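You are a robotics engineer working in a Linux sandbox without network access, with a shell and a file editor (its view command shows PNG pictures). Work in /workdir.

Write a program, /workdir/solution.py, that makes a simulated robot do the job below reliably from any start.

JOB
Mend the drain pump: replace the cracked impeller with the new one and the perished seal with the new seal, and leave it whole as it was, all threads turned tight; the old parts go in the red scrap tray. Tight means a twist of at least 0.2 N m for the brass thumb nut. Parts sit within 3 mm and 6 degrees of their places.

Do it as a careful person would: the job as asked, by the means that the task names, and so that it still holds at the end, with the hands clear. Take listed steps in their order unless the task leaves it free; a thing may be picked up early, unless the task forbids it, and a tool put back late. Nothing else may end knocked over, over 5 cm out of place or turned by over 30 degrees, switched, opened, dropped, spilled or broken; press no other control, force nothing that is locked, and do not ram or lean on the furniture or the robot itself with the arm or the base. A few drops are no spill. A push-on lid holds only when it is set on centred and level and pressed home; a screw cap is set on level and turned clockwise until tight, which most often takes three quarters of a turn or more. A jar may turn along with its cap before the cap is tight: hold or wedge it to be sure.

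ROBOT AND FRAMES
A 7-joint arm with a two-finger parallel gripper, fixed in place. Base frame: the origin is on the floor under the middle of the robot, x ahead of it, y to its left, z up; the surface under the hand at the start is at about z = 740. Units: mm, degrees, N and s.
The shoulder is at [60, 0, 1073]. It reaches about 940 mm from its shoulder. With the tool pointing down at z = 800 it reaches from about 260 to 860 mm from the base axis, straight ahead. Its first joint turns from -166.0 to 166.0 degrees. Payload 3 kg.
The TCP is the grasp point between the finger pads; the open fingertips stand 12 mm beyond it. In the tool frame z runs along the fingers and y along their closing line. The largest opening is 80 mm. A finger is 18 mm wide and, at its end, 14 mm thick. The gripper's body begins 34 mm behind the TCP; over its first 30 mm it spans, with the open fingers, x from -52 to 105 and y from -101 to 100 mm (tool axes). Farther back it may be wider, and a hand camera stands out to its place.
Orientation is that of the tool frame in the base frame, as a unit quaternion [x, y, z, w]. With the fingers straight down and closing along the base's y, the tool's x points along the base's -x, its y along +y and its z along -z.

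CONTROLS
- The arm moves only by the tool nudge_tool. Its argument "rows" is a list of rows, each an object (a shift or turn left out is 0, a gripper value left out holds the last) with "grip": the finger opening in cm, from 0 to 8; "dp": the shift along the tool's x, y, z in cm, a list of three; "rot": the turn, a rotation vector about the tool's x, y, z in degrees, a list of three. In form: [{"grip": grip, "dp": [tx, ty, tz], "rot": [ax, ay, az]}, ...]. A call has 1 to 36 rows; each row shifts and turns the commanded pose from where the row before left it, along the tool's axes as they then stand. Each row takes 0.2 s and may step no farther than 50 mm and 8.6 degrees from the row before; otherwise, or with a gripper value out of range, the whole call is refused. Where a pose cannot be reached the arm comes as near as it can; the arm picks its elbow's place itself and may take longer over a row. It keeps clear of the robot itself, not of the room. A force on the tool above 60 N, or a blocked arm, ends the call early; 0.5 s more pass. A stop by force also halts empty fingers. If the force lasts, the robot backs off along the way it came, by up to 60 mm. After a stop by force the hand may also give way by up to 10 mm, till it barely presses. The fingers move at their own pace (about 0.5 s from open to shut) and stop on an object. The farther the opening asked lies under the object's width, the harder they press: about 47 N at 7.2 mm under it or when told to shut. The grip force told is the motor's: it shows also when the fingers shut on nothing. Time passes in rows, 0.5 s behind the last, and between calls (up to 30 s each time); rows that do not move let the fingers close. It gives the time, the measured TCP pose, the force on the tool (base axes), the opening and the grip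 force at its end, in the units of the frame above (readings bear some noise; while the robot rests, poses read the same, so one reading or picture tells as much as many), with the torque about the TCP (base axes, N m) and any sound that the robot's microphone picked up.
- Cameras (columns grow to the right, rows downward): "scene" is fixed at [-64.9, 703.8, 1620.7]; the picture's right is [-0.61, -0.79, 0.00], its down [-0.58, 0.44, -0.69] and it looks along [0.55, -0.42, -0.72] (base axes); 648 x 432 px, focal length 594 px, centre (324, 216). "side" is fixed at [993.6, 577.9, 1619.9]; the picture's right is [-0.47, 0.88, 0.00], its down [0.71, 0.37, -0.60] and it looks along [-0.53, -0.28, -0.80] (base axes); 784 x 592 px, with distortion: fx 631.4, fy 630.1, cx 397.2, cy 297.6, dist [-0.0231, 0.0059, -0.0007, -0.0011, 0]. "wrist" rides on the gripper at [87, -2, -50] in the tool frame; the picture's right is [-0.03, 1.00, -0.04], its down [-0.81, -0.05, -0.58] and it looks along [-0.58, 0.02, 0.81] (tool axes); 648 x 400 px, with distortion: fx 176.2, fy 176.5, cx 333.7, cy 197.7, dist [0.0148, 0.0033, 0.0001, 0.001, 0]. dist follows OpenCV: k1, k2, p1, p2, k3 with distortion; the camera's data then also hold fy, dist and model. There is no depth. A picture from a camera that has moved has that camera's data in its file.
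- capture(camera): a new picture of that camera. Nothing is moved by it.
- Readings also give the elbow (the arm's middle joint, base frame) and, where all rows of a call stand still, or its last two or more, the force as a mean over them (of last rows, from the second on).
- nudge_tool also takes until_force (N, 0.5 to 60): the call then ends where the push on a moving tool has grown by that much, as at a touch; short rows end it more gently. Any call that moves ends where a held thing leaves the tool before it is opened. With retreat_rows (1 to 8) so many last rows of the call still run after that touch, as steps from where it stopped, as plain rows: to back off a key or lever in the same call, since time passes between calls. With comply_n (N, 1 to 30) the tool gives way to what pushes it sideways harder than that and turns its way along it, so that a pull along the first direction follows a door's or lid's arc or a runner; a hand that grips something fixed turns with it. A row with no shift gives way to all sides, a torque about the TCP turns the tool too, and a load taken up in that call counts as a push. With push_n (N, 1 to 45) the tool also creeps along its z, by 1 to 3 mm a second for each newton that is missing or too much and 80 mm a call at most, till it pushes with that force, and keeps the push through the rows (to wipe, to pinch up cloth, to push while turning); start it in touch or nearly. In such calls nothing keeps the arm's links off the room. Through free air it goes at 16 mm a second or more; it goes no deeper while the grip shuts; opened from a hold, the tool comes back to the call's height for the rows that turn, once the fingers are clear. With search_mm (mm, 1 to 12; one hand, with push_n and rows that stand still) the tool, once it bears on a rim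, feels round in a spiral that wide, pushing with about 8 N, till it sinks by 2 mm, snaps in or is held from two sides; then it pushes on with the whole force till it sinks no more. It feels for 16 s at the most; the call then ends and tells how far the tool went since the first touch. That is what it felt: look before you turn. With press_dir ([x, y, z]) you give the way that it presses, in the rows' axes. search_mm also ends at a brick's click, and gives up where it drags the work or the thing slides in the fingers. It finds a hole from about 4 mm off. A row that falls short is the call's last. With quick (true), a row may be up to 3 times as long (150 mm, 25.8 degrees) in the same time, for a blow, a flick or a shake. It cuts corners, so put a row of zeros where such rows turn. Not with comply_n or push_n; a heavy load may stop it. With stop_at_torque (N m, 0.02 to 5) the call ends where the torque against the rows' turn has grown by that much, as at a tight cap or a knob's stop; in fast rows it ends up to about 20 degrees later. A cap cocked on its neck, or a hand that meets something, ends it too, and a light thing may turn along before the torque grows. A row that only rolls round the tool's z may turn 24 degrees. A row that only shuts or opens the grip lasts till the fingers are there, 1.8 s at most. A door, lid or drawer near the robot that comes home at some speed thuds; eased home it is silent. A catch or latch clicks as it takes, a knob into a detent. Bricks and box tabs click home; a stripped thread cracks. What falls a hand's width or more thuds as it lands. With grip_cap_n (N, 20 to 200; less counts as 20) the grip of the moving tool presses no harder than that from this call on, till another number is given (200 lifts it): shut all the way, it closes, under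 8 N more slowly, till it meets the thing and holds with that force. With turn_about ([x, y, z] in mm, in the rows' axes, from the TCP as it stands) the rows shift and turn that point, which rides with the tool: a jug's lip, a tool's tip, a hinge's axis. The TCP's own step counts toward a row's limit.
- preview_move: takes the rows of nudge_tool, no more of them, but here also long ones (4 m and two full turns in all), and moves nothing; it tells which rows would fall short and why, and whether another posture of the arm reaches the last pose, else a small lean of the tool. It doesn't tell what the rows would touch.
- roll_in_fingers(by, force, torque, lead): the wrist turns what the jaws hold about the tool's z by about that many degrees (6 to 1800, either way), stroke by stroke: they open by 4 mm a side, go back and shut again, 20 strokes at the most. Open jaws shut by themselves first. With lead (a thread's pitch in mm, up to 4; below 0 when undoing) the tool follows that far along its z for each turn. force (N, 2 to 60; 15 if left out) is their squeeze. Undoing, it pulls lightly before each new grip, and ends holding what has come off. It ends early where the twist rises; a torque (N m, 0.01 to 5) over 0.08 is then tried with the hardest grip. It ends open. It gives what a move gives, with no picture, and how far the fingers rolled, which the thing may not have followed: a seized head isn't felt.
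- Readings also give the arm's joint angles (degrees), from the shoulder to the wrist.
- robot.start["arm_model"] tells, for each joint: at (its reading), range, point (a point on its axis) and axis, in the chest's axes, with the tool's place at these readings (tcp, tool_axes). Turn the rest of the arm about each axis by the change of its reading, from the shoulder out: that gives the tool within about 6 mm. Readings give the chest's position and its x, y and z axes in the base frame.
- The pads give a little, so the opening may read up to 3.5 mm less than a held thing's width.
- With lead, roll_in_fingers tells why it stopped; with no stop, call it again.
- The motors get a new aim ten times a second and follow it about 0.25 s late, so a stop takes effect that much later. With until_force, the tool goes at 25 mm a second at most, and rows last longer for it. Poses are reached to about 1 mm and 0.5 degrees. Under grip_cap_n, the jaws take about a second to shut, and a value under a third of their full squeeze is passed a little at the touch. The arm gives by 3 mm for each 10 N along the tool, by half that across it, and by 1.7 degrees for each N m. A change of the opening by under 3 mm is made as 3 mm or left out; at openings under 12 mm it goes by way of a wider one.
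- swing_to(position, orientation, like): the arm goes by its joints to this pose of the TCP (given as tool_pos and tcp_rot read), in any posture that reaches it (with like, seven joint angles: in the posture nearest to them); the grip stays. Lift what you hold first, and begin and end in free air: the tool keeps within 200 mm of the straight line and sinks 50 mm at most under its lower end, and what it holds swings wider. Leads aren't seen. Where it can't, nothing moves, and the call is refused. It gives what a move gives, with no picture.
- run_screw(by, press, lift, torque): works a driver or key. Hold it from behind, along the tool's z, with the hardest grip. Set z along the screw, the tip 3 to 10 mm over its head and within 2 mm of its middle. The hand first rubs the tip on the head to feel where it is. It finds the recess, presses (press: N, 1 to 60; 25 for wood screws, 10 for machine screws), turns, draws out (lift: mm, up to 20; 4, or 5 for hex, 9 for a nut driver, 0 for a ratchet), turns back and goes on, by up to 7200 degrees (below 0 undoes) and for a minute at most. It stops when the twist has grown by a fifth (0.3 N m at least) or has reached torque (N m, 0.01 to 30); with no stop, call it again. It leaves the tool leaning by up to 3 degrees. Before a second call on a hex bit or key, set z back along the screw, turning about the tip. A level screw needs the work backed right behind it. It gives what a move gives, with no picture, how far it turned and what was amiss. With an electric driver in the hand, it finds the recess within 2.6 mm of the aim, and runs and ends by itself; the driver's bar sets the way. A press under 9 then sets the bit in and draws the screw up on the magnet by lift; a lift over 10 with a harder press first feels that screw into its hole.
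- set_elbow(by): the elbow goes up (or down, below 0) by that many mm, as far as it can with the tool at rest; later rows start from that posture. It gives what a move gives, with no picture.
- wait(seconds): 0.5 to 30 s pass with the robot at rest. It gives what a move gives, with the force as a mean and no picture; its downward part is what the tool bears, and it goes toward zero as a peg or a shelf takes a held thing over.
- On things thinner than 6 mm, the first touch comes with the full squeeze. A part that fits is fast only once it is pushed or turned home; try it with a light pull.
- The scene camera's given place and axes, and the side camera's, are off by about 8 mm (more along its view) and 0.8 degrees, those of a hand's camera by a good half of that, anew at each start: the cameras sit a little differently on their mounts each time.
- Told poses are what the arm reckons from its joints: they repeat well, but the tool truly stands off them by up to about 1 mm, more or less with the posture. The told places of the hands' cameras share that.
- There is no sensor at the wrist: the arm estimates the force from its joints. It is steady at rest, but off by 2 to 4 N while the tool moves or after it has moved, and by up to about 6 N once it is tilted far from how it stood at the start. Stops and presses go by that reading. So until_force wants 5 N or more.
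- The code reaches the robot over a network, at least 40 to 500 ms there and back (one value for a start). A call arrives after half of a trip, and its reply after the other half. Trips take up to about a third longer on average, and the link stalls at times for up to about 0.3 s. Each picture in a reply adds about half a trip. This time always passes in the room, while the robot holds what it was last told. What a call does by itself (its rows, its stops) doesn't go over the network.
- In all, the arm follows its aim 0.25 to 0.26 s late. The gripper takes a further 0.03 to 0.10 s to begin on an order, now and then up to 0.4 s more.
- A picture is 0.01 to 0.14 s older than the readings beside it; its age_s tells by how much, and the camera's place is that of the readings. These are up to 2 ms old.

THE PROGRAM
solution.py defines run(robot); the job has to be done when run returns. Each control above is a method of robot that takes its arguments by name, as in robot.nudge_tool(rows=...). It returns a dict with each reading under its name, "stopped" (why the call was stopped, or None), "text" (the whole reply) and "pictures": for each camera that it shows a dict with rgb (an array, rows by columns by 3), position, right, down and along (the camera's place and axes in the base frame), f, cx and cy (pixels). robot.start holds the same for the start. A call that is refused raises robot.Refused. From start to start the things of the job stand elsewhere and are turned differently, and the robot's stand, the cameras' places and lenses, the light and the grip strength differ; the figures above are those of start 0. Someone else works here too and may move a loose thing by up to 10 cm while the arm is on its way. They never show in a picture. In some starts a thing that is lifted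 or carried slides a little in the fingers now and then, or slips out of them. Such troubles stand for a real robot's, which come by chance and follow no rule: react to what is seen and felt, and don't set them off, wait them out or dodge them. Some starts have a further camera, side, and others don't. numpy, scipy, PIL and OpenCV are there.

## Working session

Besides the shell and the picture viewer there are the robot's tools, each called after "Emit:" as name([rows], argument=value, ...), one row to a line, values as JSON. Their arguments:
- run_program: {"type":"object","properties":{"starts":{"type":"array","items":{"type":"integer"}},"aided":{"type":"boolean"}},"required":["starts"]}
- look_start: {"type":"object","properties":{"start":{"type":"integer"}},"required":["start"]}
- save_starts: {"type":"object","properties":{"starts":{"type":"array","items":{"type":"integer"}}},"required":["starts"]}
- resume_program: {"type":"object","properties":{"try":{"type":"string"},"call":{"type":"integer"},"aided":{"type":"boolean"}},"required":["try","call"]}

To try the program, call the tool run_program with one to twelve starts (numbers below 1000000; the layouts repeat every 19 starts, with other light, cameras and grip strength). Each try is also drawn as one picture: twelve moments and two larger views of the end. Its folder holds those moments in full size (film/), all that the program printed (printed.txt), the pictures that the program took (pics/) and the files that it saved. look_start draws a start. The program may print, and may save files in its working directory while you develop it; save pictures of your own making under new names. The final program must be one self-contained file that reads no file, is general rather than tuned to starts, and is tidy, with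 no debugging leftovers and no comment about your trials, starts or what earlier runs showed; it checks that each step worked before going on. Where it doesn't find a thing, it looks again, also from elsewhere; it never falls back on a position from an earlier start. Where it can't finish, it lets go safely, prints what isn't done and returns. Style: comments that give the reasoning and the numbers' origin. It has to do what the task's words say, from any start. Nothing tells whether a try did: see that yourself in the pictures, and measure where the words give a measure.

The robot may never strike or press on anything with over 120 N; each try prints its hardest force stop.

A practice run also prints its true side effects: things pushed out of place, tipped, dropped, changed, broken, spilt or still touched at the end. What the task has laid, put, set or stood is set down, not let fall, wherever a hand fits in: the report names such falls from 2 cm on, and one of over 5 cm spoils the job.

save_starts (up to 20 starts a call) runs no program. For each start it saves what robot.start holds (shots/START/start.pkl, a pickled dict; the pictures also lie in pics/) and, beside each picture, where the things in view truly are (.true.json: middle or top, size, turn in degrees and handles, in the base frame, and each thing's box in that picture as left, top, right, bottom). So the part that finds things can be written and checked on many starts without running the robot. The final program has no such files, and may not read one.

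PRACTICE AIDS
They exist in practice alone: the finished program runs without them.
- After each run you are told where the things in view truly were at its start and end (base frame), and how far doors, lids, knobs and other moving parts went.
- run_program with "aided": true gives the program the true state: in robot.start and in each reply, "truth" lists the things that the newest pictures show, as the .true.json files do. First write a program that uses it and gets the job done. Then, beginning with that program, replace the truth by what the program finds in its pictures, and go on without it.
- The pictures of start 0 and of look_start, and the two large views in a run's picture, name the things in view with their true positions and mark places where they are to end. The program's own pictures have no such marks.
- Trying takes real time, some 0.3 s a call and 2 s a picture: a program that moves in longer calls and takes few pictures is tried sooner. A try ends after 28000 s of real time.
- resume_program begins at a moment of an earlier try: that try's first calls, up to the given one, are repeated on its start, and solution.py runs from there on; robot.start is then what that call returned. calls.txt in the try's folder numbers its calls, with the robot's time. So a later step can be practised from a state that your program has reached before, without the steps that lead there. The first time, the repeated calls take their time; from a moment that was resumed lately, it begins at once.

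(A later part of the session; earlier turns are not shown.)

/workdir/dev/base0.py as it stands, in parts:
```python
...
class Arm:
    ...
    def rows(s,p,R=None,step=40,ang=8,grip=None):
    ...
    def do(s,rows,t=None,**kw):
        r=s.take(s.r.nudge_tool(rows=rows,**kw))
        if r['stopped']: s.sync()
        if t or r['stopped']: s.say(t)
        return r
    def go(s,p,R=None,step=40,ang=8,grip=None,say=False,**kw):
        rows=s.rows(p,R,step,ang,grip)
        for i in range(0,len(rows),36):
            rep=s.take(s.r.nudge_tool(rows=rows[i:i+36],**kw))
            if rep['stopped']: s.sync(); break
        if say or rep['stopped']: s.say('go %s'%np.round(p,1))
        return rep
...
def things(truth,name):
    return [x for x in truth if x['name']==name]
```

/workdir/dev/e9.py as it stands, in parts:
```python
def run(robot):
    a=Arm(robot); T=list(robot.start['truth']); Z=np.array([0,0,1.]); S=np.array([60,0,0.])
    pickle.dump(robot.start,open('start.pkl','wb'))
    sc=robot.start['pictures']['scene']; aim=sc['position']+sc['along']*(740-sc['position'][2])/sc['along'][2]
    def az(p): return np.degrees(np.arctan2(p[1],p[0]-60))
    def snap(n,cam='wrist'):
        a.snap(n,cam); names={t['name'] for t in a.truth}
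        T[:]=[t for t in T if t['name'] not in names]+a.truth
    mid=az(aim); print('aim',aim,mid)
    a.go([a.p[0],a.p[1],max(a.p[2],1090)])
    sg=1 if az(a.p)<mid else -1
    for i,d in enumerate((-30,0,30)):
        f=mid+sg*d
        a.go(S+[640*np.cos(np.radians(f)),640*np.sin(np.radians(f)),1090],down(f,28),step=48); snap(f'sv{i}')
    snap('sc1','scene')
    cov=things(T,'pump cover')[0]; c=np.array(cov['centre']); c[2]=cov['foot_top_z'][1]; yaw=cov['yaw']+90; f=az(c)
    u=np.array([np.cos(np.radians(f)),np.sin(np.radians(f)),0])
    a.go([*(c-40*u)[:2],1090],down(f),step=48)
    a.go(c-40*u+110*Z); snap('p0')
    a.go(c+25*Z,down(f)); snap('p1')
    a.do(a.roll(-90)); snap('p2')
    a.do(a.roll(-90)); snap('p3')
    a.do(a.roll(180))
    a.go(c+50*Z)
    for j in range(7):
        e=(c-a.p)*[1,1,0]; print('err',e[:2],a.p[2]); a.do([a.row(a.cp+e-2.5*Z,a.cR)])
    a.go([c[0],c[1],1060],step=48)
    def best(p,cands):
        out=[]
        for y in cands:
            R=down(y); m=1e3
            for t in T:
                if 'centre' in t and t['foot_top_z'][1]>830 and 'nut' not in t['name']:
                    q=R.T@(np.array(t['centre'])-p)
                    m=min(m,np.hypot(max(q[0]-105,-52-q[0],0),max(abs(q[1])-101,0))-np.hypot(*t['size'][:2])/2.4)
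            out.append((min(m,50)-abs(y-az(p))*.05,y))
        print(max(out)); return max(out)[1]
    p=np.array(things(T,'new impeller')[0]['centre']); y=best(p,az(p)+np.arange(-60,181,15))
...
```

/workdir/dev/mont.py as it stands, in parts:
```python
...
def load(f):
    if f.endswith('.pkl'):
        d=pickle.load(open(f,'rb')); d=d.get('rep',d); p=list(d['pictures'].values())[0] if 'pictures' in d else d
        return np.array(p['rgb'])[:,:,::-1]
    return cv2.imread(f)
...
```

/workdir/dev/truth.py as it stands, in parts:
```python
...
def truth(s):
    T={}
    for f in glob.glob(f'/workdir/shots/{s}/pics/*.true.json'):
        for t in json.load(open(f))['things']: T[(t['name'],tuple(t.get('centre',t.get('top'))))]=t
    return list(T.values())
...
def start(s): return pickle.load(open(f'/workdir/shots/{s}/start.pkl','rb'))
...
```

View /workdir/tmp/a.png

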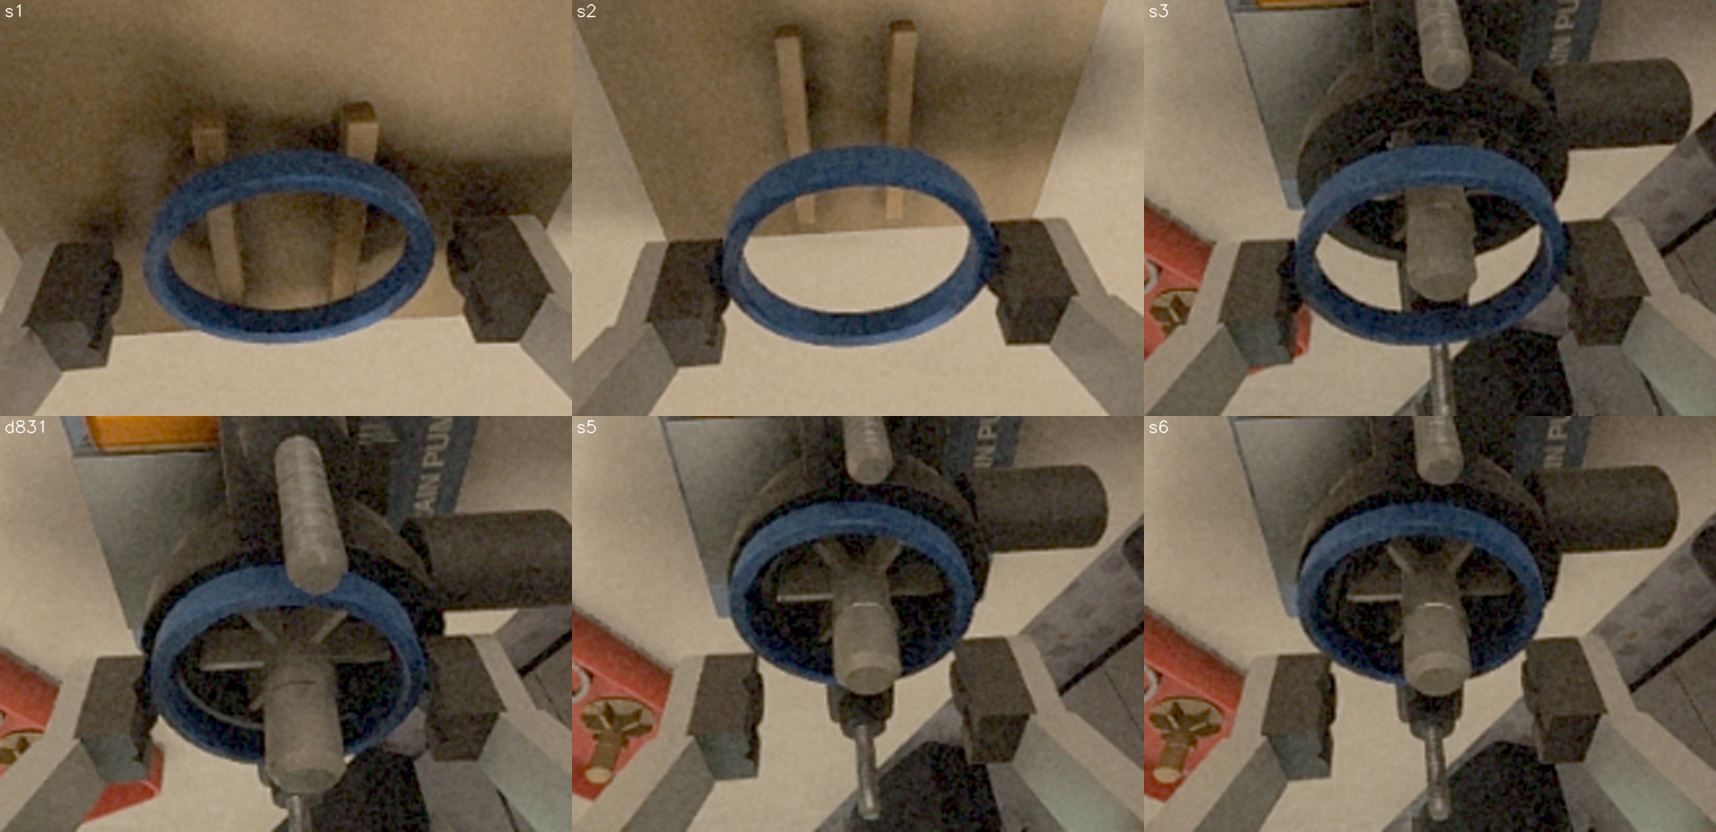

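```bash
cd /workdir && for s in 1 3 6 16; do stat -c '%y' runs/012_start$s/{start,truth}.pkl | cut -c12-19 | xargs; done; R=runs/012_start; GAM=0.8 python3 dev/mont.py tmp/a.png 3 0.8 - ${R}1/sv?.pkl ${R}3/sv?.pkl ${R}16/sv?.pkl ${R}6/{i0,i1,p2}.pkl
```

```text
04:12:23 04:12:52
04:12:15 04:12:47
04:12:29 04:13:02
04:12:26 04:13:01
```

View /workdir/tmp/a.png

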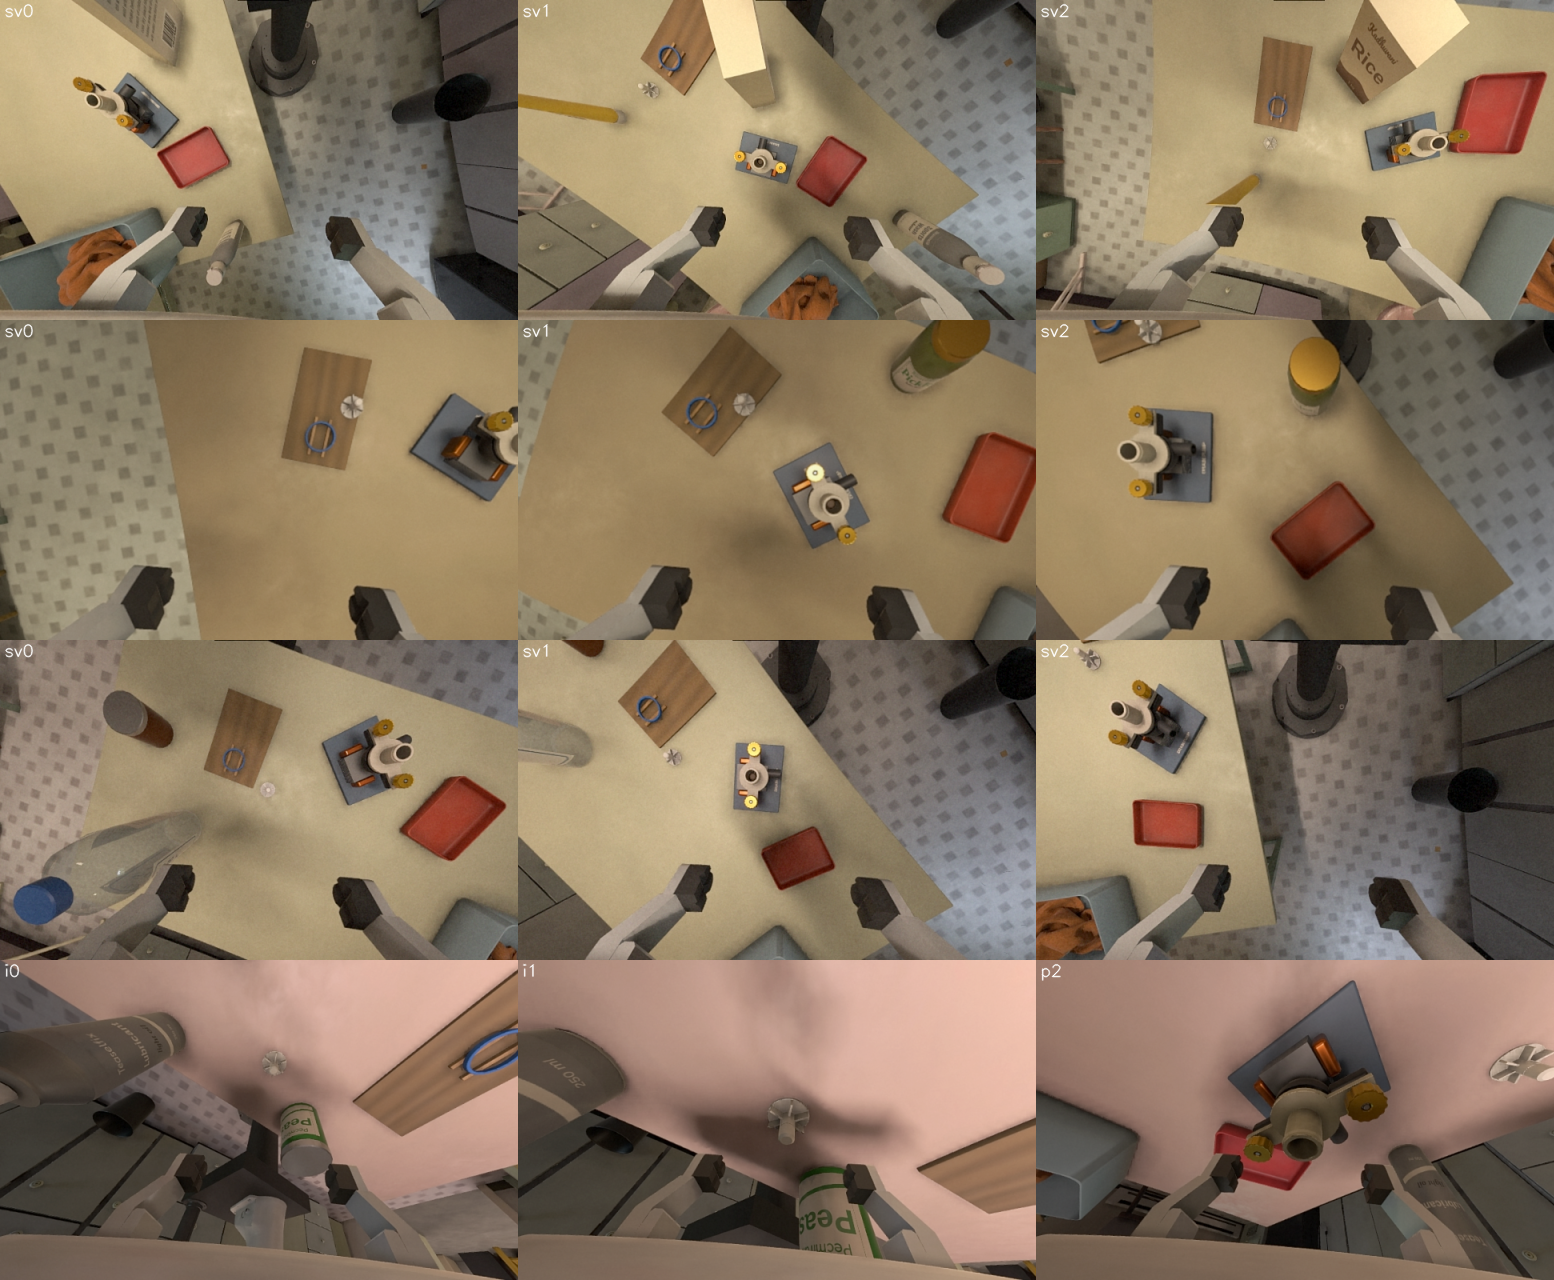

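```bash
cd /workdir
python3 - <<'EOF'
s=open('dev/e9.py').read()
s=s.replace("mid=az(aim); print('aim',aim,mid)","mid=az(things(T,'drain pump')[0]['centre'])-13").replace("(-30,0,30)","(-25,0,25)").replace("print(max(out)); ","")
old=s[s.index("    for j in range(7):"):s.index("    a.go([c[0],c[1],1060],step=48)")]
new='''    log=[]
    def seq(name,steps,tail=0,**kw):
        a.go(c+60*Z); a.go(c+50*Z)
        for d in steps:
            p0=a.p; a.do(a.rows(a.cp+np.array(d,float),step=kw.pop('step',40))+[{}]*tail,**kw); log.append((name,d,a.p-p0-d))
    seq('z2',[(0,0,-2)]*4); seq('z2tail',[(0,0,-2)]*4,2); seq('z2uf',[(0,0,-2)]*4,until_force=8)
    seq('z6',[(0,0,-6)]*4); seq('x1',[(1,0,0)]*4); seq('xz',[(.3,0,-2)]*4); seq('z05',[(0,0,-.5)]*4)
    pickle.dump(log,open('motion.pkl','wb'))
'''
open('dev/e9.py','w').write(s.replace(old,new))
EOF
cat dev/base0.py dev/e9.py > solution.py
```

```text
(no output)
```

Emit:
run_program(starts=[0,2,4,5,7,8,9,10,11,12,13,14], aided=true)

```text
start 0: the program crashed; ended at 53 s after 62 calls; force stops 0; side effects: none; picture: runs/013_start0/film.png
truly, at the start (base frame, mm): drain pump middle [444.0, 399.0, 794.0], turned -72.0 degrees; new impeller middle [480.0, 152.0, 757.0], turned -2.0 degrees; new seal middle [544.0, 35.0, 756.0], turned -79.0 degrees; pump cover middle [444.0, 399.0, 845.0], turned -72.0 degrees; brass thumb nut middle [427.0, 450.0, 840.0], turned -72.0 degrees; brass thumb nut middle [461.0, 348.0, 840.0], turned -72.0 degrees; pump scrap top [548.0, 588.0, 744.0], turned -133.0 degrees; peaches jar middle [337.0, 182.0, 803.0], turned 137.0 degrees; spares board middle [498.0, 27.0, 746.0], turned -79.0 degrees
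truly, at the end (base frame, mm): drain pump middle [444.0, 399.0, 794.0], turned -72.0 degrees; new impeller middle [480.0, 152.0, 757.0], turned -2.0 degrees; new seal middle [544.0, 35.0, 756.0], turned -79.0 degrees; pump cover middle [444.0, 399.0, 845.0], turned -72.0 degrees; brass thumb nut middle [427.0, 450.0, 840.0], turned -72.0 degrees; brass thumb nut middle [461.0, 348.0, 840.0], turned -72.0 degrees; cracked impeller middle [444.0, 399.0, 826.0], turned -72.0 degrees; pump scrap top [548.0, 588.0, 744.0], turned -133.0 degrees; peaches jar middle [337.0, 182.0, 803.0], turned 137.0 degrees; red scrap tray middle [548.0, 588.0, 752.0], turned -133.0 degrees
truly, parts that move: brown carton back bottom flap turns from 90 (shut) to 0 (open) degrees: 0 at the start, 0 to 0 on the way, 0 at the end; brown carton back wall turns from 90 (shut) to 0 (open) degrees: 178 at the start, 178 to 178 on the way, 178 at the end
Traceback (most recent call last):
  File "solution.py", line 108, in run
    p=np.array(things(T,'new impeller')[0]['centre']); y=best(p,az(p)+np.arange(-60,181,15))
                                                         ~~~~^^^^^^^^^^^^^^^^^^^^^^^^^^^^^^^
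  File "solution.py", line 103, in best
    if 'centre' in t and t['foot_top_z'][1]>830 and 'nut' not in t['name']:
                         ~^^^^^^^^^^^^^^
KeyError: 'foot_top_z'

start 2: the program ran to its end; ended at 68 s after 75 calls; force stops 0; side effects: none; picture: runs/013_start2/film.png
truly, at the start (base frame, mm): drain pump middle [468.0, 390.0, 788.0], turned -142.0 degrees; new impeller middle [524.0, 240.0, 751.0], turned 33.0 degrees; new seal middle [668.0, 120.0, 748.0], turned -68.0 degrees; pump cover middle [468.0, 390.0, 840.0], turned -142.0 degrees; brass thumb nut middle [511.0, 424.0, 834.0], turned -142.0 degrees; brass thumb nut middle [425.0, 357.0, 834.0], turned -142.0 degrees; perished seal middle [468.0, 390.0, 816.0], turned -142.0 degrees; pump scrap top [332.0, 613.0, 737.0], turned -89.0 degrees; lubricant can middle [115.0, 529.0, 828.0], turned 19.0 degrees; red scrap tray middle [332.0, 613.0, 746.0], turned -89.0 degrees
truly, at the end (base frame, mm): drain pump middle [468.0, 390.0, 788.0], turned -142.0 degrees; new impeller middle [524.0, 240.0, 751.0], turned 33.0 degrees; new seal middle [668.0, 120.0, 748.0], turned -68.0 degrees; pump cover middle [468.0, 390.0, 840.0], turned -142.0 degrees; brass thumb nut middle [511.0, 424.0, 834.0], turned -142.0 degrees; brass thumb nut middle [425.0, 357.0, 834.0], turned -142.0 degrees; perished seal middle [468.0, 390.0, 816.0], turned -142.0 degrees; pump scrap top [332.0, 613.0, 737.0], turned -89.0 degrees; spares board middle [619.0, 101.0, 739.0], turned -68.0 degrees; night light carton middle [881.0, -1.0, 836.0], turned -139.0 degrees

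start 4: the program ran to its end; ended at 69 s after 75 calls; force stops 0; side effects: none; picture: runs/013_start4/film.png
truly, at the start (base frame, mm): drain pump middle [655.0, 185.0, 785.0], turned -96.0 degrees; new impeller middle [392.0, 58.0, 749.0], turned 120.0 degrees; new seal middle [547.0, -155.0, 748.0], turned -103.0 degrees; pump cover middle [655.0, 185.0, 835.0], turned -96.0 degrees; brass thumb nut middle [661.0, 238.0, 829.0], turned -96.0 degrees; brass thumb nut middle [650.0, 133.0, 829.0], turned -96.0 degrees; perished seal middle [655.0, 185.0, 812.0], turned -96.0 degrees; pump scrap top [648.0, 393.0, 736.0], turned -99.0 degrees; spares board middle [499.0, -144.0, 738.0], turned -103.0 degrees
truly, at the end (base frame, mm): drain pump middle [655.0, 185.0, 785.0], turned -96.0 degrees; new impeller middle [392.0, 58.0, 749.0], turned 120.0 degrees; new seal middle [547.0, -155.0, 748.0], turned -103.0 degrees; pump cover middle [655.0, 185.0, 835.0], turned -96.0 degrees; brass thumb nut middle [661.0, 238.0, 829.0], turned -96.0 degrees; brass thumb nut middle [650.0, 133.0, 829.0], turned -96.0 degrees; pump scrap top [648.0, 393.0, 736.0], turned -99.0 degrees; spares board middle [499.0, -144.0, 738.0], turned -103.0 degrees

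start 5: the program ran to its end; ended at 98 s after 75 calls; force stops 0; side effects: none; picture: runs/013_start5/film.png
truly, at the start (base frame, mm): drain pump middle [607.0, 464.0, 796.0], turned -127.0 degrees; new impeller middle [750.0, 61.0, 760.0], turned -50.0 degrees; new seal middle [532.0, 95.0, 758.0], turned -94.0 degrees; pump cover middle [607.0, 464.0, 848.0], turned -127.0 degrees; brass thumb nut middle [639.0, 507.0, 842.0], turned -127.0 degrees; brass thumb nut middle [574.0, 420.0, 842.0], turned -127.0 degrees; pump scrap top [533.0, 675.0, 747.0], turned -79.0 degrees; spares board middle [480.0, 99.0, 749.0], turned -94.0 degrees
truly, at the end (base frame, mm): drain pump middle [607.0, 464.0, 796.0], turned -127.0 degrees; new impeller middle [750.0, 61.0, 760.0], turned -50.0 degrees; new seal middle [532.0, 95.0, 758.0], turned -94.0 degrees; pump cover middle [607.0, 464.0, 848.0], turned -127.0 degrees; brass thumb nut middle [639.0, 507.0, 842.0], turned -127.0 degrees; brass thumb nut middle [574.0, 420.0, 842.0], turned -127.0 degrees; perished seal middle [607.0, 464.0, 824.0], turned -127.0 degrees; pump scrap top [533.0, 675.0, 747.0], turned -79.0 degrees; spares board middle [480.0, 99.0, 749.0], turned -94.0 degrees; hand cream tube middle [813.0, -97.0, 835.0], turned -164.0 degrees

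start 7: the program ran to its end; ended at 71 s after 75 calls; force stops 0; side effects: none; picture: runs/013_start7/film.png
truly, at the start (base frame, mm): drain pump middle [810.0, 213.0, 799.0], turned -83.0 degrees; new impeller middle [499.0, 155.0, 763.0], turned 22.0 degrees; new seal middle [667.0, -99.0, 761.0], turned -112.0 degrees; pump cover middle [810.0, 213.0, 849.0], turned -83.0 degrees; brass thumb nut middle [804.0, 265.0, 844.0], turned -83.0 degrees; brass thumb nut middle [817.0, 160.0, 844.0], turned -83.0 degrees; perished seal middle [810.0, 213.0, 826.0], turned -83.0 degrees; pump scrap top [760.0, 490.0, 750.0], turned -102.0 degrees; spares board middle [621.0, -81.0, 752.0], turned -112.0 degrees
truly, at the end (base frame, mm): drain pump middle [810.0, 213.0, 799.0], turned -83.0 degrees; new impeller middle [499.0, 155.0, 763.0], turned 22.0 degrees; new seal middle [667.0, -99.0, 761.0], turned -112.0 degrees; pump cover middle [810.0, 213.0, 849.0], turned -83.0 degrees; brass thumb nut middle [804.0, 265.0, 844.0], turned -83.0 degrees; brass thumb nut middle [817.0, 160.0, 844.0], turned -83.0 degrees; perished seal middle [810.0, 213.0, 826.0], turned -83.0 degrees; pump scrap top [760.0, 490.0, 750.0], turned -102.0 degrees; spares board middle [621.0, -81.0, 752.0], turned -112.0 degrees; rice box middle [941.0, -67.0, 841.0], turned -47.0 degrees; night light carton middle [845.0, -318.0, 849.0], turned 106.0 degrees; peaches jar middle [574.0, 327.0, 809.0], turned 155.0 degrees

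start 8: the program ran to its end; ended at 94 s after 75 calls; force stops 0; side effects: none; picture: runs/013_start8/film.png
truly, at the start (base frame, mm): drain pump middle [540.0, 525.0, 787.0], turned -85.0 degrees; new impeller middle [386.0, 321.0, 749.0], turned -46.0 degrees; new seal middle [636.0, 236.0, 747.0], turned -71.0 degrees; pump cover middle [540.0, 524.0, 840.0], turned -85.0 degrees; brass thumb nut middle [534.0, 580.0, 835.0], turned -85.0 degrees; brass thumb nut middle [545.0, 469.0, 835.0], turned -85.0 degrees; pump scrap top [483.0, 749.0, 736.0], turned -116.0 degrees; hand cream tube middle [342.0, 480.0, 824.0], turned -126.0 degrees
truly, at the end (base frame, mm): drain pump middle [540.0, 525.0, 787.0], turned -85.0 degrees; new impeller middle [386.0, 321.0, 749.0], turned -46.0 degrees; new seal middle [636.0, 236.0, 747.0], turned -71.0 degrees; pump cover middle [540.0, 524.0, 840.0], turned -85.0 degrees; brass thumb nut middle [534.0, 580.0, 835.0], turned -85.0 degrees; brass thumb nut middle [545.0, 469.0, 835.0], turned -85.0 degrees; perished seal middle [540.0, 525.0, 816.0], turned -85.0 degrees; pump scrap top [483.0, 749.0, 736.0], turned -116.0 degrees; spares board middle [591.0, 221.0, 737.0], turned -71.0 degrees; peaches jar middle [908.0, 250.0, 794.0], turned -160.0 degrees; hand cream tube middle [342.0, 480.0, 824.0], turned -126.0 degrees

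start 9: the program ran to its end; ended at 70 s after 75 calls; force stops 0; side effects: none; picture: runs/013_start9/film.png
truly, at the start (base frame, mm): drain pump middle [521.0, 394.0, 794.0], turned -45.0 degrees; new impeller middle [790.0, 236.0, 759.0], turned 144.0 degrees; new seal middle [642.0, 123.0, 759.0], turned -88.0 degrees; pump cover middle [521.0, 394.0, 843.0], turned -45.0 degrees; brass thumb nut middle [485.0, 430.0, 838.0], turned -45.0 degrees; brass thumb nut middle [558.0, 357.0, 838.0], turned -45.0 degrees; pump scrap top [559.0, 639.0, 746.0], turned -80.0 degrees
truly, at the end (base frame, mm): drain pump middle [521.0, 394.0, 794.0], turned -45.0 degrees; new impeller middle [790.0, 236.0, 759.0], turned 144.0 degrees; new seal middle [642.0, 123.0, 759.0], turned -88.0 degrees; pump cover middle [521.0, 394.0, 843.0], turned -45.0 degrees; brass thumb nut middle [485.0, 430.0, 838.0], turned -45.0 degrees; brass thumb nut middle [558.0, 357.0, 838.0], turned -45.0 degrees; pump scrap top [559.0, 639.0, 746.0], turned -80.0 degrees; spares board middle [593.0, 121.0, 749.0], turned -88.0 degrees; black beans tin middle [762.0, 421.0, 798.0], turned -3.0 degrees

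start 10: the program ran to its end; ended at 69 s after 75 calls; force stops 0; side effects: none; picture: runs/013_start10/film.png
truly, at the start (base frame, mm): drain pump middle [511.0, 511.0, 798.0], turned -55.0 degrees; new impeller middle [610.0, 140.0, 763.0], turned -75.0 degrees; new seal middle [544.0, 192.0, 761.0], turned -93.0 degrees; pump cover middle [511.0, 511.0, 846.0], turned -55.0 degrees; brass thumb nut middle [482.0, 553.0, 841.0], turned -55.0 degrees; brass thumb nut middle [540.0, 470.0, 841.0], turned -55.0 degrees; perished seal middle [511.0, 511.0, 824.0], turned -55.0 degrees; pump scrap top [403.0, 665.0, 751.0], turned -67.0 degrees; spares board middle [495.0, 195.0, 752.0], turned -93.0 degrees
truly, at the end (base frame, mm): drain pump middle [511.0, 511.0, 798.0], turned -55.0 degrees; new impeller middle [610.0, 140.0, 763.0], turned -75.0 degrees; new seal middle [544.0, 192.0, 761.0], turned -93.0 degrees; pump cover middle [511.0, 511.0, 846.0], turned -55.0 degrees; brass thumb nut middle [482.0, 553.0, 841.0], turned -55.0 degrees; brass thumb nut middle [540.0, 470.0, 841.0], turned -55.0 degrees; perished seal middle [511.0, 511.0, 824.0], turned -55.0 degrees; pump scrap top [403.0, 665.0, 751.0], turned -67.0 degrees; spares board middle [495.0, 195.0, 752.0], turned -93.0 degrees

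start 11: the program crashed; ended at 65 s after 62 calls; force stops 0; side effects: none; picture: runs/013_start11/film.png
truly, at the start (base frame, mm): drain pump middle [369.0, 500.0, 791.0], turned -60.0 degrees; new impeller middle [457.0, 295.0, 755.0], turned 178.0 degrees; new seal middle [517.0, 149.0, 752.0], turned -96.0 degrees; pump cover middle [369.0, 500.0, 842.0], turned -60.0 degrees; brass thumb nut middle [342.0, 546.0, 837.0], turned -60.0 degrees; brass thumb nut middle [397.0, 453.0, 837.0], turned -60.0 degrees; perished seal middle [369.0, 500.0, 819.0], turned -60.0 degrees; pump scrap top [440.0, 685.0, 742.0], turned -90.0 degrees; spares board middle [466.0, 154.0, 743.0], turned -96.0 degrees; sports wash bottle middle [517.0, -77.0, 827.0], turned -64.0 degrees; peas tin middle [700.0, 28.0, 793.0], turned 111.0 degrees
truly, at the end (base frame, mm): drain pump middle [369.0, 500.0, 791.0], turned -60.0 degrees; new impeller middle [457.0, 295.0, 755.0], turned 178.0 degrees; new seal middle [517.0, 149.0, 752.0], turned -96.0 degrees; pump cover middle [369.0, 500.0, 842.0], turned -60.0 degrees; brass thumb nut middle [342.0, 546.0, 837.0], turned -60.0 degrees; brass thumb nut middle [397.0, 453.0, 837.0], turned -60.0 degrees; cracked impeller middle [369.0, 500.0, 823.0], turned -60.0 degrees; perished seal middle [369.0, 500.0, 819.0], turned -60.0 degrees; pump scrap top [440.0, 685.0, 742.0], turned -90.0 degrees; red scrap tray middle [440.0, 685.0, 750.0], turned -90.0 degrees
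truly, parts that move: brown carton left bottom flap turns from 90 (shut) to 0 (open) degrees: 0 at the start, 0 to 0 on the way, 0 at the end; brown carton front bottom flap turns from 90 (shut) to 0 (open) degrees: 0 at the start, 0 to 0 on the way, 0 at the end
Traceback (most recent call last):
  File "solution.py", line 108, in run
    p=np.array(things(T,'new impeller')[0]['centre']); y=best(p,az(p)+np.arange(-60,181,15))
                                                         ~~~~^^^^^^^^^^^^^^^^^^^^^^^^^^^^^^^
  File "solution.py", line 103, in best
    if 'centre' in t and t['foot_top_z'][1]>830 and 'nut' not in t['name']:
                         ~^^^^^^^^^^^^^^
KeyError: 'foot_top_z'

start 12: the program ran to its end; ended at 74 s after 75 calls; force stops 0; side effects: none; picture: runs/013_start12/film.png
truly, at the start (base frame, mm): drain pump middle [501.0, 182.0, 800.0], turned -46.0 degrees; new impeller middle [549.0, -170.0, 762.0], turned -83.0 degrees; new seal middle [552.0, -50.0, 760.0], turned -106.0 degrees; pump cover middle [501.0, 182.0, 852.0], turned -46.0 degrees; brass thumb nut middle [462.0, 222.0, 847.0], turned -46.0 degrees; brass thumb nut middle [539.0, 142.0, 847.0], turned -46.0 degrees; perished seal middle [501.0, 182.0, 829.0], turned -46.0 degrees; pump scrap top [513.0, 480.0, 748.0], turned -92.0 degrees; spares board middle [505.0, -37.0, 750.0], turned -106.0 degrees
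truly, at the end (base frame, mm): drain pump middle [501.0, 182.0, 800.0], turned -46.0 degrees; new impeller middle [549.0, -170.0, 762.0], turned -83.0 degrees; new seal middle [552.0, -50.0, 760.0], turned -106.0 degrees; pump cover middle [501.0, 182.0, 852.0], turned -46.0 degrees; brass thumb nut middle [462.0, 222.0, 847.0], turned -46.0 degrees; brass thumb nut middle [539.0, 142.0, 847.0], turned -46.0 degrees; perished seal middle [501.0, 182.0, 829.0], turned -46.0 degrees; pump scrap top [513.0, 480.0, 748.0], turned -92.0 degrees; spares board middle [505.0, -37.0, 750.0], turned -106.0 degrees; rice box middle [804.0, 211.0, 839.0], turned -153.0 degrees

start 13: the program ran to its end; ended at 73 s after 75 calls; force stops 0; side effects: none; picture: runs/013_start13/film.png
truly, at the start (base frame, mm): drain pump middle [514.0, 474.0, 794.0], turned -148.0 degrees; new impeller middle [588.0, 324.0, 757.0], turned -67.0 degrees; new seal middle [590.0, 104.0, 756.0], turned -99.0 degrees; pump cover middle [514.0, 474.0, 846.0], turned -148.0 degrees; brass thumb nut middle [561.0, 503.0, 840.0], turned -148.0 degrees; brass thumb nut middle [468.0, 445.0, 840.0], turned -148.0 degrees; pump scrap top [482.0, 700.0, 744.0], turned -60.0 degrees; red scrap tray middle [482.0, 700.0, 753.0], turned -60.0 degrees
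truly, at the end (base frame, mm): drain pump middle [514.0, 474.0, 794.0], turned -148.0 degrees; new impeller middle [639.0, 272.0, 757.0], turned -61.0 degrees; new seal middle [590.0, 104.0, 756.0], turned -99.0 degrees; pump cover middle [514.0, 474.0, 846.0], turned -148.0 degrees; brass thumb nut middle [561.0, 503.0, 840.0], turned -148.0 degrees; brass thumb nut middle [468.0, 445.0, 840.0], turned -148.0 degrees; pump scrap top [482.0, 700.0, 744.0], turned -60.0 degrees; spares board middle [540.0, 112.0, 746.0], turned -99.0 degrees

start 14: the program ran to its end; ended at 80 s after 75 calls; force stops 0; side effects: none; picture: runs/013_start14/film.png
truly, at the start (base frame, mm): drain pump middle [747.0, 319.0, 799.0], turned -41.0 degrees; new impeller middle [507.0, 222.0, 762.0], turned 83.0 degrees; new seal middle [667.0, 12.0, 761.0], turned -114.0 degrees; pump cover middle [747.0, 319.0, 849.0], turned -41.0 degrees; brass thumb nut middle [707.0, 354.0, 844.0], turned -41.0 degrees; brass thumb nut middle [788.0, 284.0, 844.0], turned -41.0 degrees; perished seal middle [747.0, 319.0, 826.0], turned -41.0 degrees; pump scrap top [591.0, 520.0, 750.0], turned -109.0 degrees
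truly, at the end (base frame, mm): drain pump middle [747.0, 319.0, 799.0], turned -41.0 degrees; new impeller middle [507.0, 222.0, 762.0], turned 83.0 degrees; new seal middle [667.0, 12.0, 761.0], turned -114.0 degrees; pump cover middle [747.0, 319.0, 849.0], turned -41.0 degrees; brass thumb nut middle [707.0, 354.0, 844.0], turned -41.0 degrees; brass thumb nut middle [788.0, 284.0, 844.0], turned -41.0 degrees; perished seal middle [747.0, 319.0, 826.0], turned -41.0 degrees; pump scrap top [591.0, 520.0, 750.0], turned -109.0 degrees; spares board middle [622.0, 32.0, 752.0], turned -114.0 degrees
```

```bash
cd /workdir; for d in runs/013_start*; do stat -c '%y' $d/{start,truth}.pkl | cut -c12-19 | xargs; done | sort | xargs; python3 - <<'EOF'
import pickle,glob,numpy as np
np.set_printoptions(suppress=True,precision=2,linewidth=200)
L={}
for f in sorted(glob.glob('runs/013_*/motion.pkl')):
    for n,d,e in pickle.load(open(f,'rb')): L.setdefault(n,[]).append(e)
for n,e in L.items():
    e=np.array(e);print(n,'mean',e.mean(0),'rms',np.sqrt((e**2).mean(0)),'by step',np.sqrt((e.reshape(-1,4,3)[:,:,:2]**2).mean((0,2))),'by start',np.sqrt((e.reshape(-1,4,3)[:,:,:2]**2).mean((1,2))))
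EOF
```

```text
04:16:22 04:16:23 04:17:11 04:16:25 04:17:11 04:16:25 04:17:13 04:17:06 04:17:10 04:18:12 04:17:11 04:18:02 04:17:11 04:18:15 04:17:57 04:18:40 04:17:58 04:18:43 04:18:03 04:18:51 04:18:04 04:18:50
z2 mean [ 0.    0.01 -0.03] rms [0.25 0.16 0.28] by step [0.17 0.25 0.15 0.25] by start [0.11 0.19 0.24 0.2  0.15 0.07 0.17 0.14 0.1  0.18 0.18 0.48]
z2tail mean [-0.    0.02  0.04] rms [0.18 0.16 0.36] by step [0.23 0.14 0.13 0.16] by start [0.13 0.22 0.19 0.18 0.18 0.2  0.12 0.07 0.12 0.12 0.27 0.17]
z2uf mean [ 0.01 -0.02 -0.01] rms [0.17 0.17 0.36] by step [0.18 0.16 0.16 0.17] by start [0.24 0.17 0.17 0.18 0.22 0.13 0.13 0.1  0.12 0.13 0.2  0.14]
z6 mean [0.03 0.03 0.01] rms [0.19 0.25 0.42] by step [0.23 0.19 0.26 0.21] by start [0.13 0.15 0.38 0.17 0.2  0.34 0.21 0.22 0.18 0.21 0.18 0.18]
x1 mean [ 0.01 -0.03 -0.03] rms [0.33 0.54 0.17] by step [0.34 0.48 0.45 0.5 ] by start [0.54 0.5  0.24 0.5  0.53 0.32 0.34 0.56 0.37 0.3  0.59 0.39]
xz mean [-0.03 -0.03 -0.07] rms [0.38 0.44 0.31] by step [0.34 0.45 0.44 0.39] by start [0.32 0.37 0.47 0.43 0.47 0.29 0.22 0.58 0.32 0.39 0.48 0.41]
z05 mean [-0.   -0.03 -0.05] rms [0.14 0.14 0.6 ] by step [0.18 0.13 0.13 0.11] by start [0.13 0.09 0.11 0.2  0.07 0.05 0.17 0.13 0.06 0.21 0.07 0.23]stat: cannot statx 'runs/013_start0/truth.pkl': No such file or directory
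stat: cannot statx 'runs/013_start11/truth.pkl': No such file or directory
```

```bash
cd /workdir
python3 - <<'EOF'
s=open('dev/e9.py').read()
s=s.replace("if 'centre' in t and t['foot_top_z']","if 'foot_top_z' in t and t['foot_top_z']")
old=s[s.index("    log=[]"):s.index("    a.go([c[0],c[1],1060],step=48)")]
open('dev/e9.py','w').write(s.replace(old,''))
EOF
cat dev/base0.py dev/e9.py > solution.py; ls runs
```

```text
002_start0
003_start0
004_start0
005_start0
006_start0
007_start0
008_start0
009_start0
009_start1
012_start1
012_start16
012_start3
012_start6
013_start0
013_start10
013_start11
013_start12
013_start13
013_start14
013_start2
013_start4
013_start5
013_start7
013_start8
013_start9
```

Emit:
run_program(starts=[0,11,15,17,18], aided=true)

```text
start 0: the program ran to its end; ended at 38 s after 33 calls; force stops 0; side effects: none; picture: runs/014_start0/film.png
truly, at the start (base frame, mm): drain pump middle [444.0, 399.0, 794.0], turned -72.0 degrees; new impeller middle [480.0, 152.0, 757.0], turned -2.0 degrees; new seal middle [544.0, 35.0, 756.0], turned -79.0 degrees; pump cover middle [444.0, 399.0, 845.0], turned -72.0 degrees; brass thumb nut middle [427.0, 450.0, 840.0], turned -72.0 degrees; brass thumb nut middle [461.0, 348.0, 840.0], turned -72.0 degrees; pump scrap top [548.0, 588.0, 744.0], turned -133.0 degrees; peaches jar middle [337.0, 182.0, 803.0], turned 137.0 degrees; spares board middle [498.0, 27.0, 746.0], turned -79.0 degrees
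truly, at the end (base frame, mm): drain pump middle [444.0, 399.0, 794.0], turned -72.0 degrees; new impeller middle [480.0, 152.0, 757.0], turned -2.0 degrees; new seal middle [544.0, 35.0, 756.0], turned -79.0 degrees; pump cover middle [444.0, 399.0, 845.0], turned -72.0 degrees; brass thumb nut middle [427.0, 450.0, 840.0], turned -72.0 degrees; brass thumb nut middle [461.0, 348.0, 840.0], turned -72.0 degrees; pump scrap top [548.0, 588.0, 744.0], turned -133.0 degrees; spares board middle [498.0, 27.0, 746.0], turned -79.0 degrees; peaches jar middle [337.0, 182.0, 803.0], turned 137.0 degrees; brown carton back wall middle [394.0, 170.0, 598.0], turned to 178.0 degrees (shut 90.0, open 0.0); brown carton back bottom flap middle [362.0, 253.0, 598.0], turned to 0.0 degrees (shut 90.0, open 0.0)
truly, parts that move: brown carton back bottom flap turns from 90 (shut) to 0 (open) degrees: 0 at the start, 0 to 0 on the way, 0 at the end; brown carton back wall turns from 90 (shut) to 0 (open) degrees: 178 at the start, 178 to 178 on the way, 178 at the end

start 11: the program ran to its end; ended at 38 s after 33 calls; force stops 0; side effects: none; picture: runs/014_start11/film.png
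truly, at the start (base frame, mm): drain pump middle [369.0, 500.0, 791.0], turned -60.0 degrees; new impeller middle [457.0, 295.0, 755.0], turned 178.0 degrees; new seal middle [517.0, 149.0, 752.0], turned -96.0 degrees; pump cover middle [369.0, 500.0, 842.0], turned -60.0 degrees; brass thumb nut middle [342.0, 546.0, 837.0], turned -60.0 degrees; brass thumb nut middle [397.0, 453.0, 837.0], turned -60.0 degrees; perished seal middle [369.0, 500.0, 819.0], turned -60.0 degrees; pump scrap top [440.0, 685.0, 742.0], turned -90.0 degrees; spares board middle [466.0, 154.0, 743.0], turned -96.0 degrees; sports wash bottle middle [517.0, -77.0, 827.0], turned -64.0 degrees; peas tin middle [700.0, 28.0, 793.0], turned 111.0 degrees
truly, at the end (base frame, mm): drain pump middle [369.0, 500.0, 791.0], turned -60.0 degrees; new impeller middle [457.0, 295.0, 755.0], turned 178.0 degrees; new seal middle [517.0, 149.0, 752.0], turned -96.0 degrees; pump cover middle [369.0, 500.0, 842.0], turned -60.0 degrees; brass thumb nut middle [342.0, 546.0, 837.0], turned -60.0 degrees; brass thumb nut middle [397.0, 453.0, 837.0], turned -60.0 degrees; perished seal middle [369.0, 500.0, 819.0], turned -60.0 degrees; pump scrap top [440.0, 685.0, 742.0], turned -90.0 degrees; spares board middle [466.0, 154.0, 743.0], turned -96.0 degrees; sports wash bottle middle [517.0, -77.0, 827.0], turned -64.0 degrees; peas tin middle [700.0, 28.0, 793.0], turned 111.0 degrees; brown carton front bottom flap middle [316.0, 335.0, 586.0], turned to 0.0 degrees (shut 90.0, open 0.0); brown carton left bottom flap middle [306.0, 369.0, 593.0], turned to 0.0 degrees (shut 90.0, open 0.0)
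truly, parts that move: brown carton left bottom flap turns from 90 (shut) to 0 (open) degrees: 0 at the start, 0 to 0 on the way, 0 at the end; brown carton front bottom flap turns from 90 (shut) to 0 (open) degrees: 0 at the start, 0 to 0 on the way, 0 at the end

start 15: the program ran to its end; ended at 33 s after 33 calls; force stops 0; side effects: none; picture: runs/014_start15/film.png
truly, at the start (base frame, mm): drain pump middle [424.0, 508.0, 801.0], turned -63.0 degrees; new impeller middle [388.0, 201.0, 769.0], turned 78.0 degrees; new seal middle [540.0, 152.0, 761.0], turned -93.0 degrees; pump cover middle [424.0, 508.0, 853.0], turned -63.0 degrees; brass thumb nut middle [399.0, 557.0, 848.0], turned -63.0 degrees; brass thumb nut middle [449.0, 458.0, 848.0], turned -63.0 degrees; perished seal middle [424.0, 508.0, 830.0], turned -63.0 degrees; pump scrap top [411.0, 714.0, 749.0], turned -85.0 degrees; red scrap tray middle [411.0, 714.0, 757.0], turned -85.0 degrees
truly, at the end (base frame, mm): drain pump middle [424.0, 508.0, 801.0], turned -63.0 degrees; new impeller middle [388.0, 201.0, 769.0], turned 78.0 degrees; new seal middle [540.0, 152.0, 761.0], turned -93.0 degrees; pump cover middle [424.0, 508.0, 853.0], turned -63.0 degrees; brass thumb nut middle [399.0, 557.0, 848.0], turned -63.0 degrees; brass thumb nut middle [449.0, 458.0, 848.0], turned -63.0 degrees; perished seal middle [424.0, 508.0, 830.0], turned -63.0 degrees; pump scrap top [411.0, 714.0, 749.0], turned -85.0 degrees; spares board middle [487.0, 155.0, 751.0], turned -93.0 degrees; rice box middle [744.0, 452.0, 840.0], turned -54.0 degrees; brown carton back bottom flap middle [306.0, 240.0, 603.0], turned to 0.0 degrees (shut 90.0, open 0.0)
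truly, parts that move: brown carton back bottom flap turns from 90 (shut) to 0 (open) degrees: 0 at the start, 0 to 0 on the way, 0 at the end

start 17: the program ran to its end; ended at 36 s after 33 calls; force stops 0; side effects: none; picture: runs/014_start17/film.png
truly, at the start (base frame, mm): drain pump middle [628.0, 293.0, 795.0], turned -73.0 degrees; new impeller middle [693.0, 121.0, 758.0], turned -154.0 degrees; new seal middle [639.0, -57.0, 756.0], turned -99.0 degrees; pump cover middle [628.0, 293.0, 846.0], turned -73.0 degrees; brass thumb nut middle [612.0, 345.0, 841.0], turned -73.0 degrees; brass thumb nut middle [645.0, 241.0, 841.0], turned -73.0 degrees; perished seal middle [628.0, 293.0, 823.0], turned -73.0 degrees; pump scrap top [642.0, 508.0, 745.0], turned -83.0 degrees; peas tin middle [422.0, 111.0, 796.0], turned -4.0 degrees; red scrap tray middle [642.0, 508.0, 753.0], turned -83.0 degrees
truly, at the end (base frame, mm): drain pump middle [628.0, 293.0, 795.0], turned -73.0 degrees; new impeller middle [693.0, 121.0, 758.0], turned -154.0 degrees; new seal middle [639.0, -57.0, 756.0], turned -99.0 degrees; pump cover middle [628.0, 293.0, 846.0], turned -73.0 degrees; brass thumb nut middle [612.0, 345.0, 841.0], turned -73.0 degrees; brass thumb nut middle [645.0, 241.0, 841.0], turned -73.0 degrees; perished seal middle [628.0, 293.0, 823.0], turned -73.0 degrees; pump scrap top [642.0, 508.0, 745.0], turned -83.0 degrees; spares board middle [591.0, -49.0, 746.0], turned -99.0 degrees; peas tin middle [422.0, 111.0, 796.0], turned -4.0 degrees

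start 18: the program ran to its end; ended at 38 s after 33 calls; force stops 0; side effects: none; picture: runs/014_start18/film.png
truly, at the start (base frame, mm): drain pump middle [747.0, 218.0, 789.0], turned -133.0 degrees; new impeller middle [788.0, 32.0, 755.0], turned 19.0 degrees; new seal middle [649.0, -13.0, 753.0], turned -101.0 degrees; pump cover middle [747.0, 218.0, 838.0], turned -133.0 degrees; brass thumb nut middle [782.0, 255.0, 833.0], turned -133.0 degrees; brass thumb nut middle [712.0, 181.0, 833.0], turned -133.0 degrees; pump scrap top [635.0, 553.0, 743.0], turned -114.0 degrees; spares board middle [597.0, -3.0, 744.0], turned -101.0 degrees; lubricant can middle [507.0, 360.0, 833.0], turned 83.0 degrees
truly, at the end (base frame, mm): drain pump middle [747.0, 218.0, 789.0], turned -133.0 degrees; new impeller middle [788.0, 32.0, 755.0], turned 19.0 degrees; new seal middle [649.0, -13.0, 753.0], turned -101.0 degrees; pump cover middle [747.0, 218.0, 838.0], turned -133.0 degrees; brass thumb nut middle [782.0, 255.0, 833.0], turned -133.0 degrees; brass thumb nut middle [712.0, 181.0, 833.0], turned -133.0 degrees; perished seal middle [747.0, 218.0, 816.0], turned -133.0 degrees; pump scrap top [635.0, 553.0, 743.0], turned -114.0 degrees; spares board middle [597.0, -3.0, 744.0], turned -101.0 degrees; pickles jar middle [946.0, 84.0, 801.0], turned 163.0 degrees; lubricant can middle [507.0, 360.0, 833.0], turned 83.0 degrees
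```

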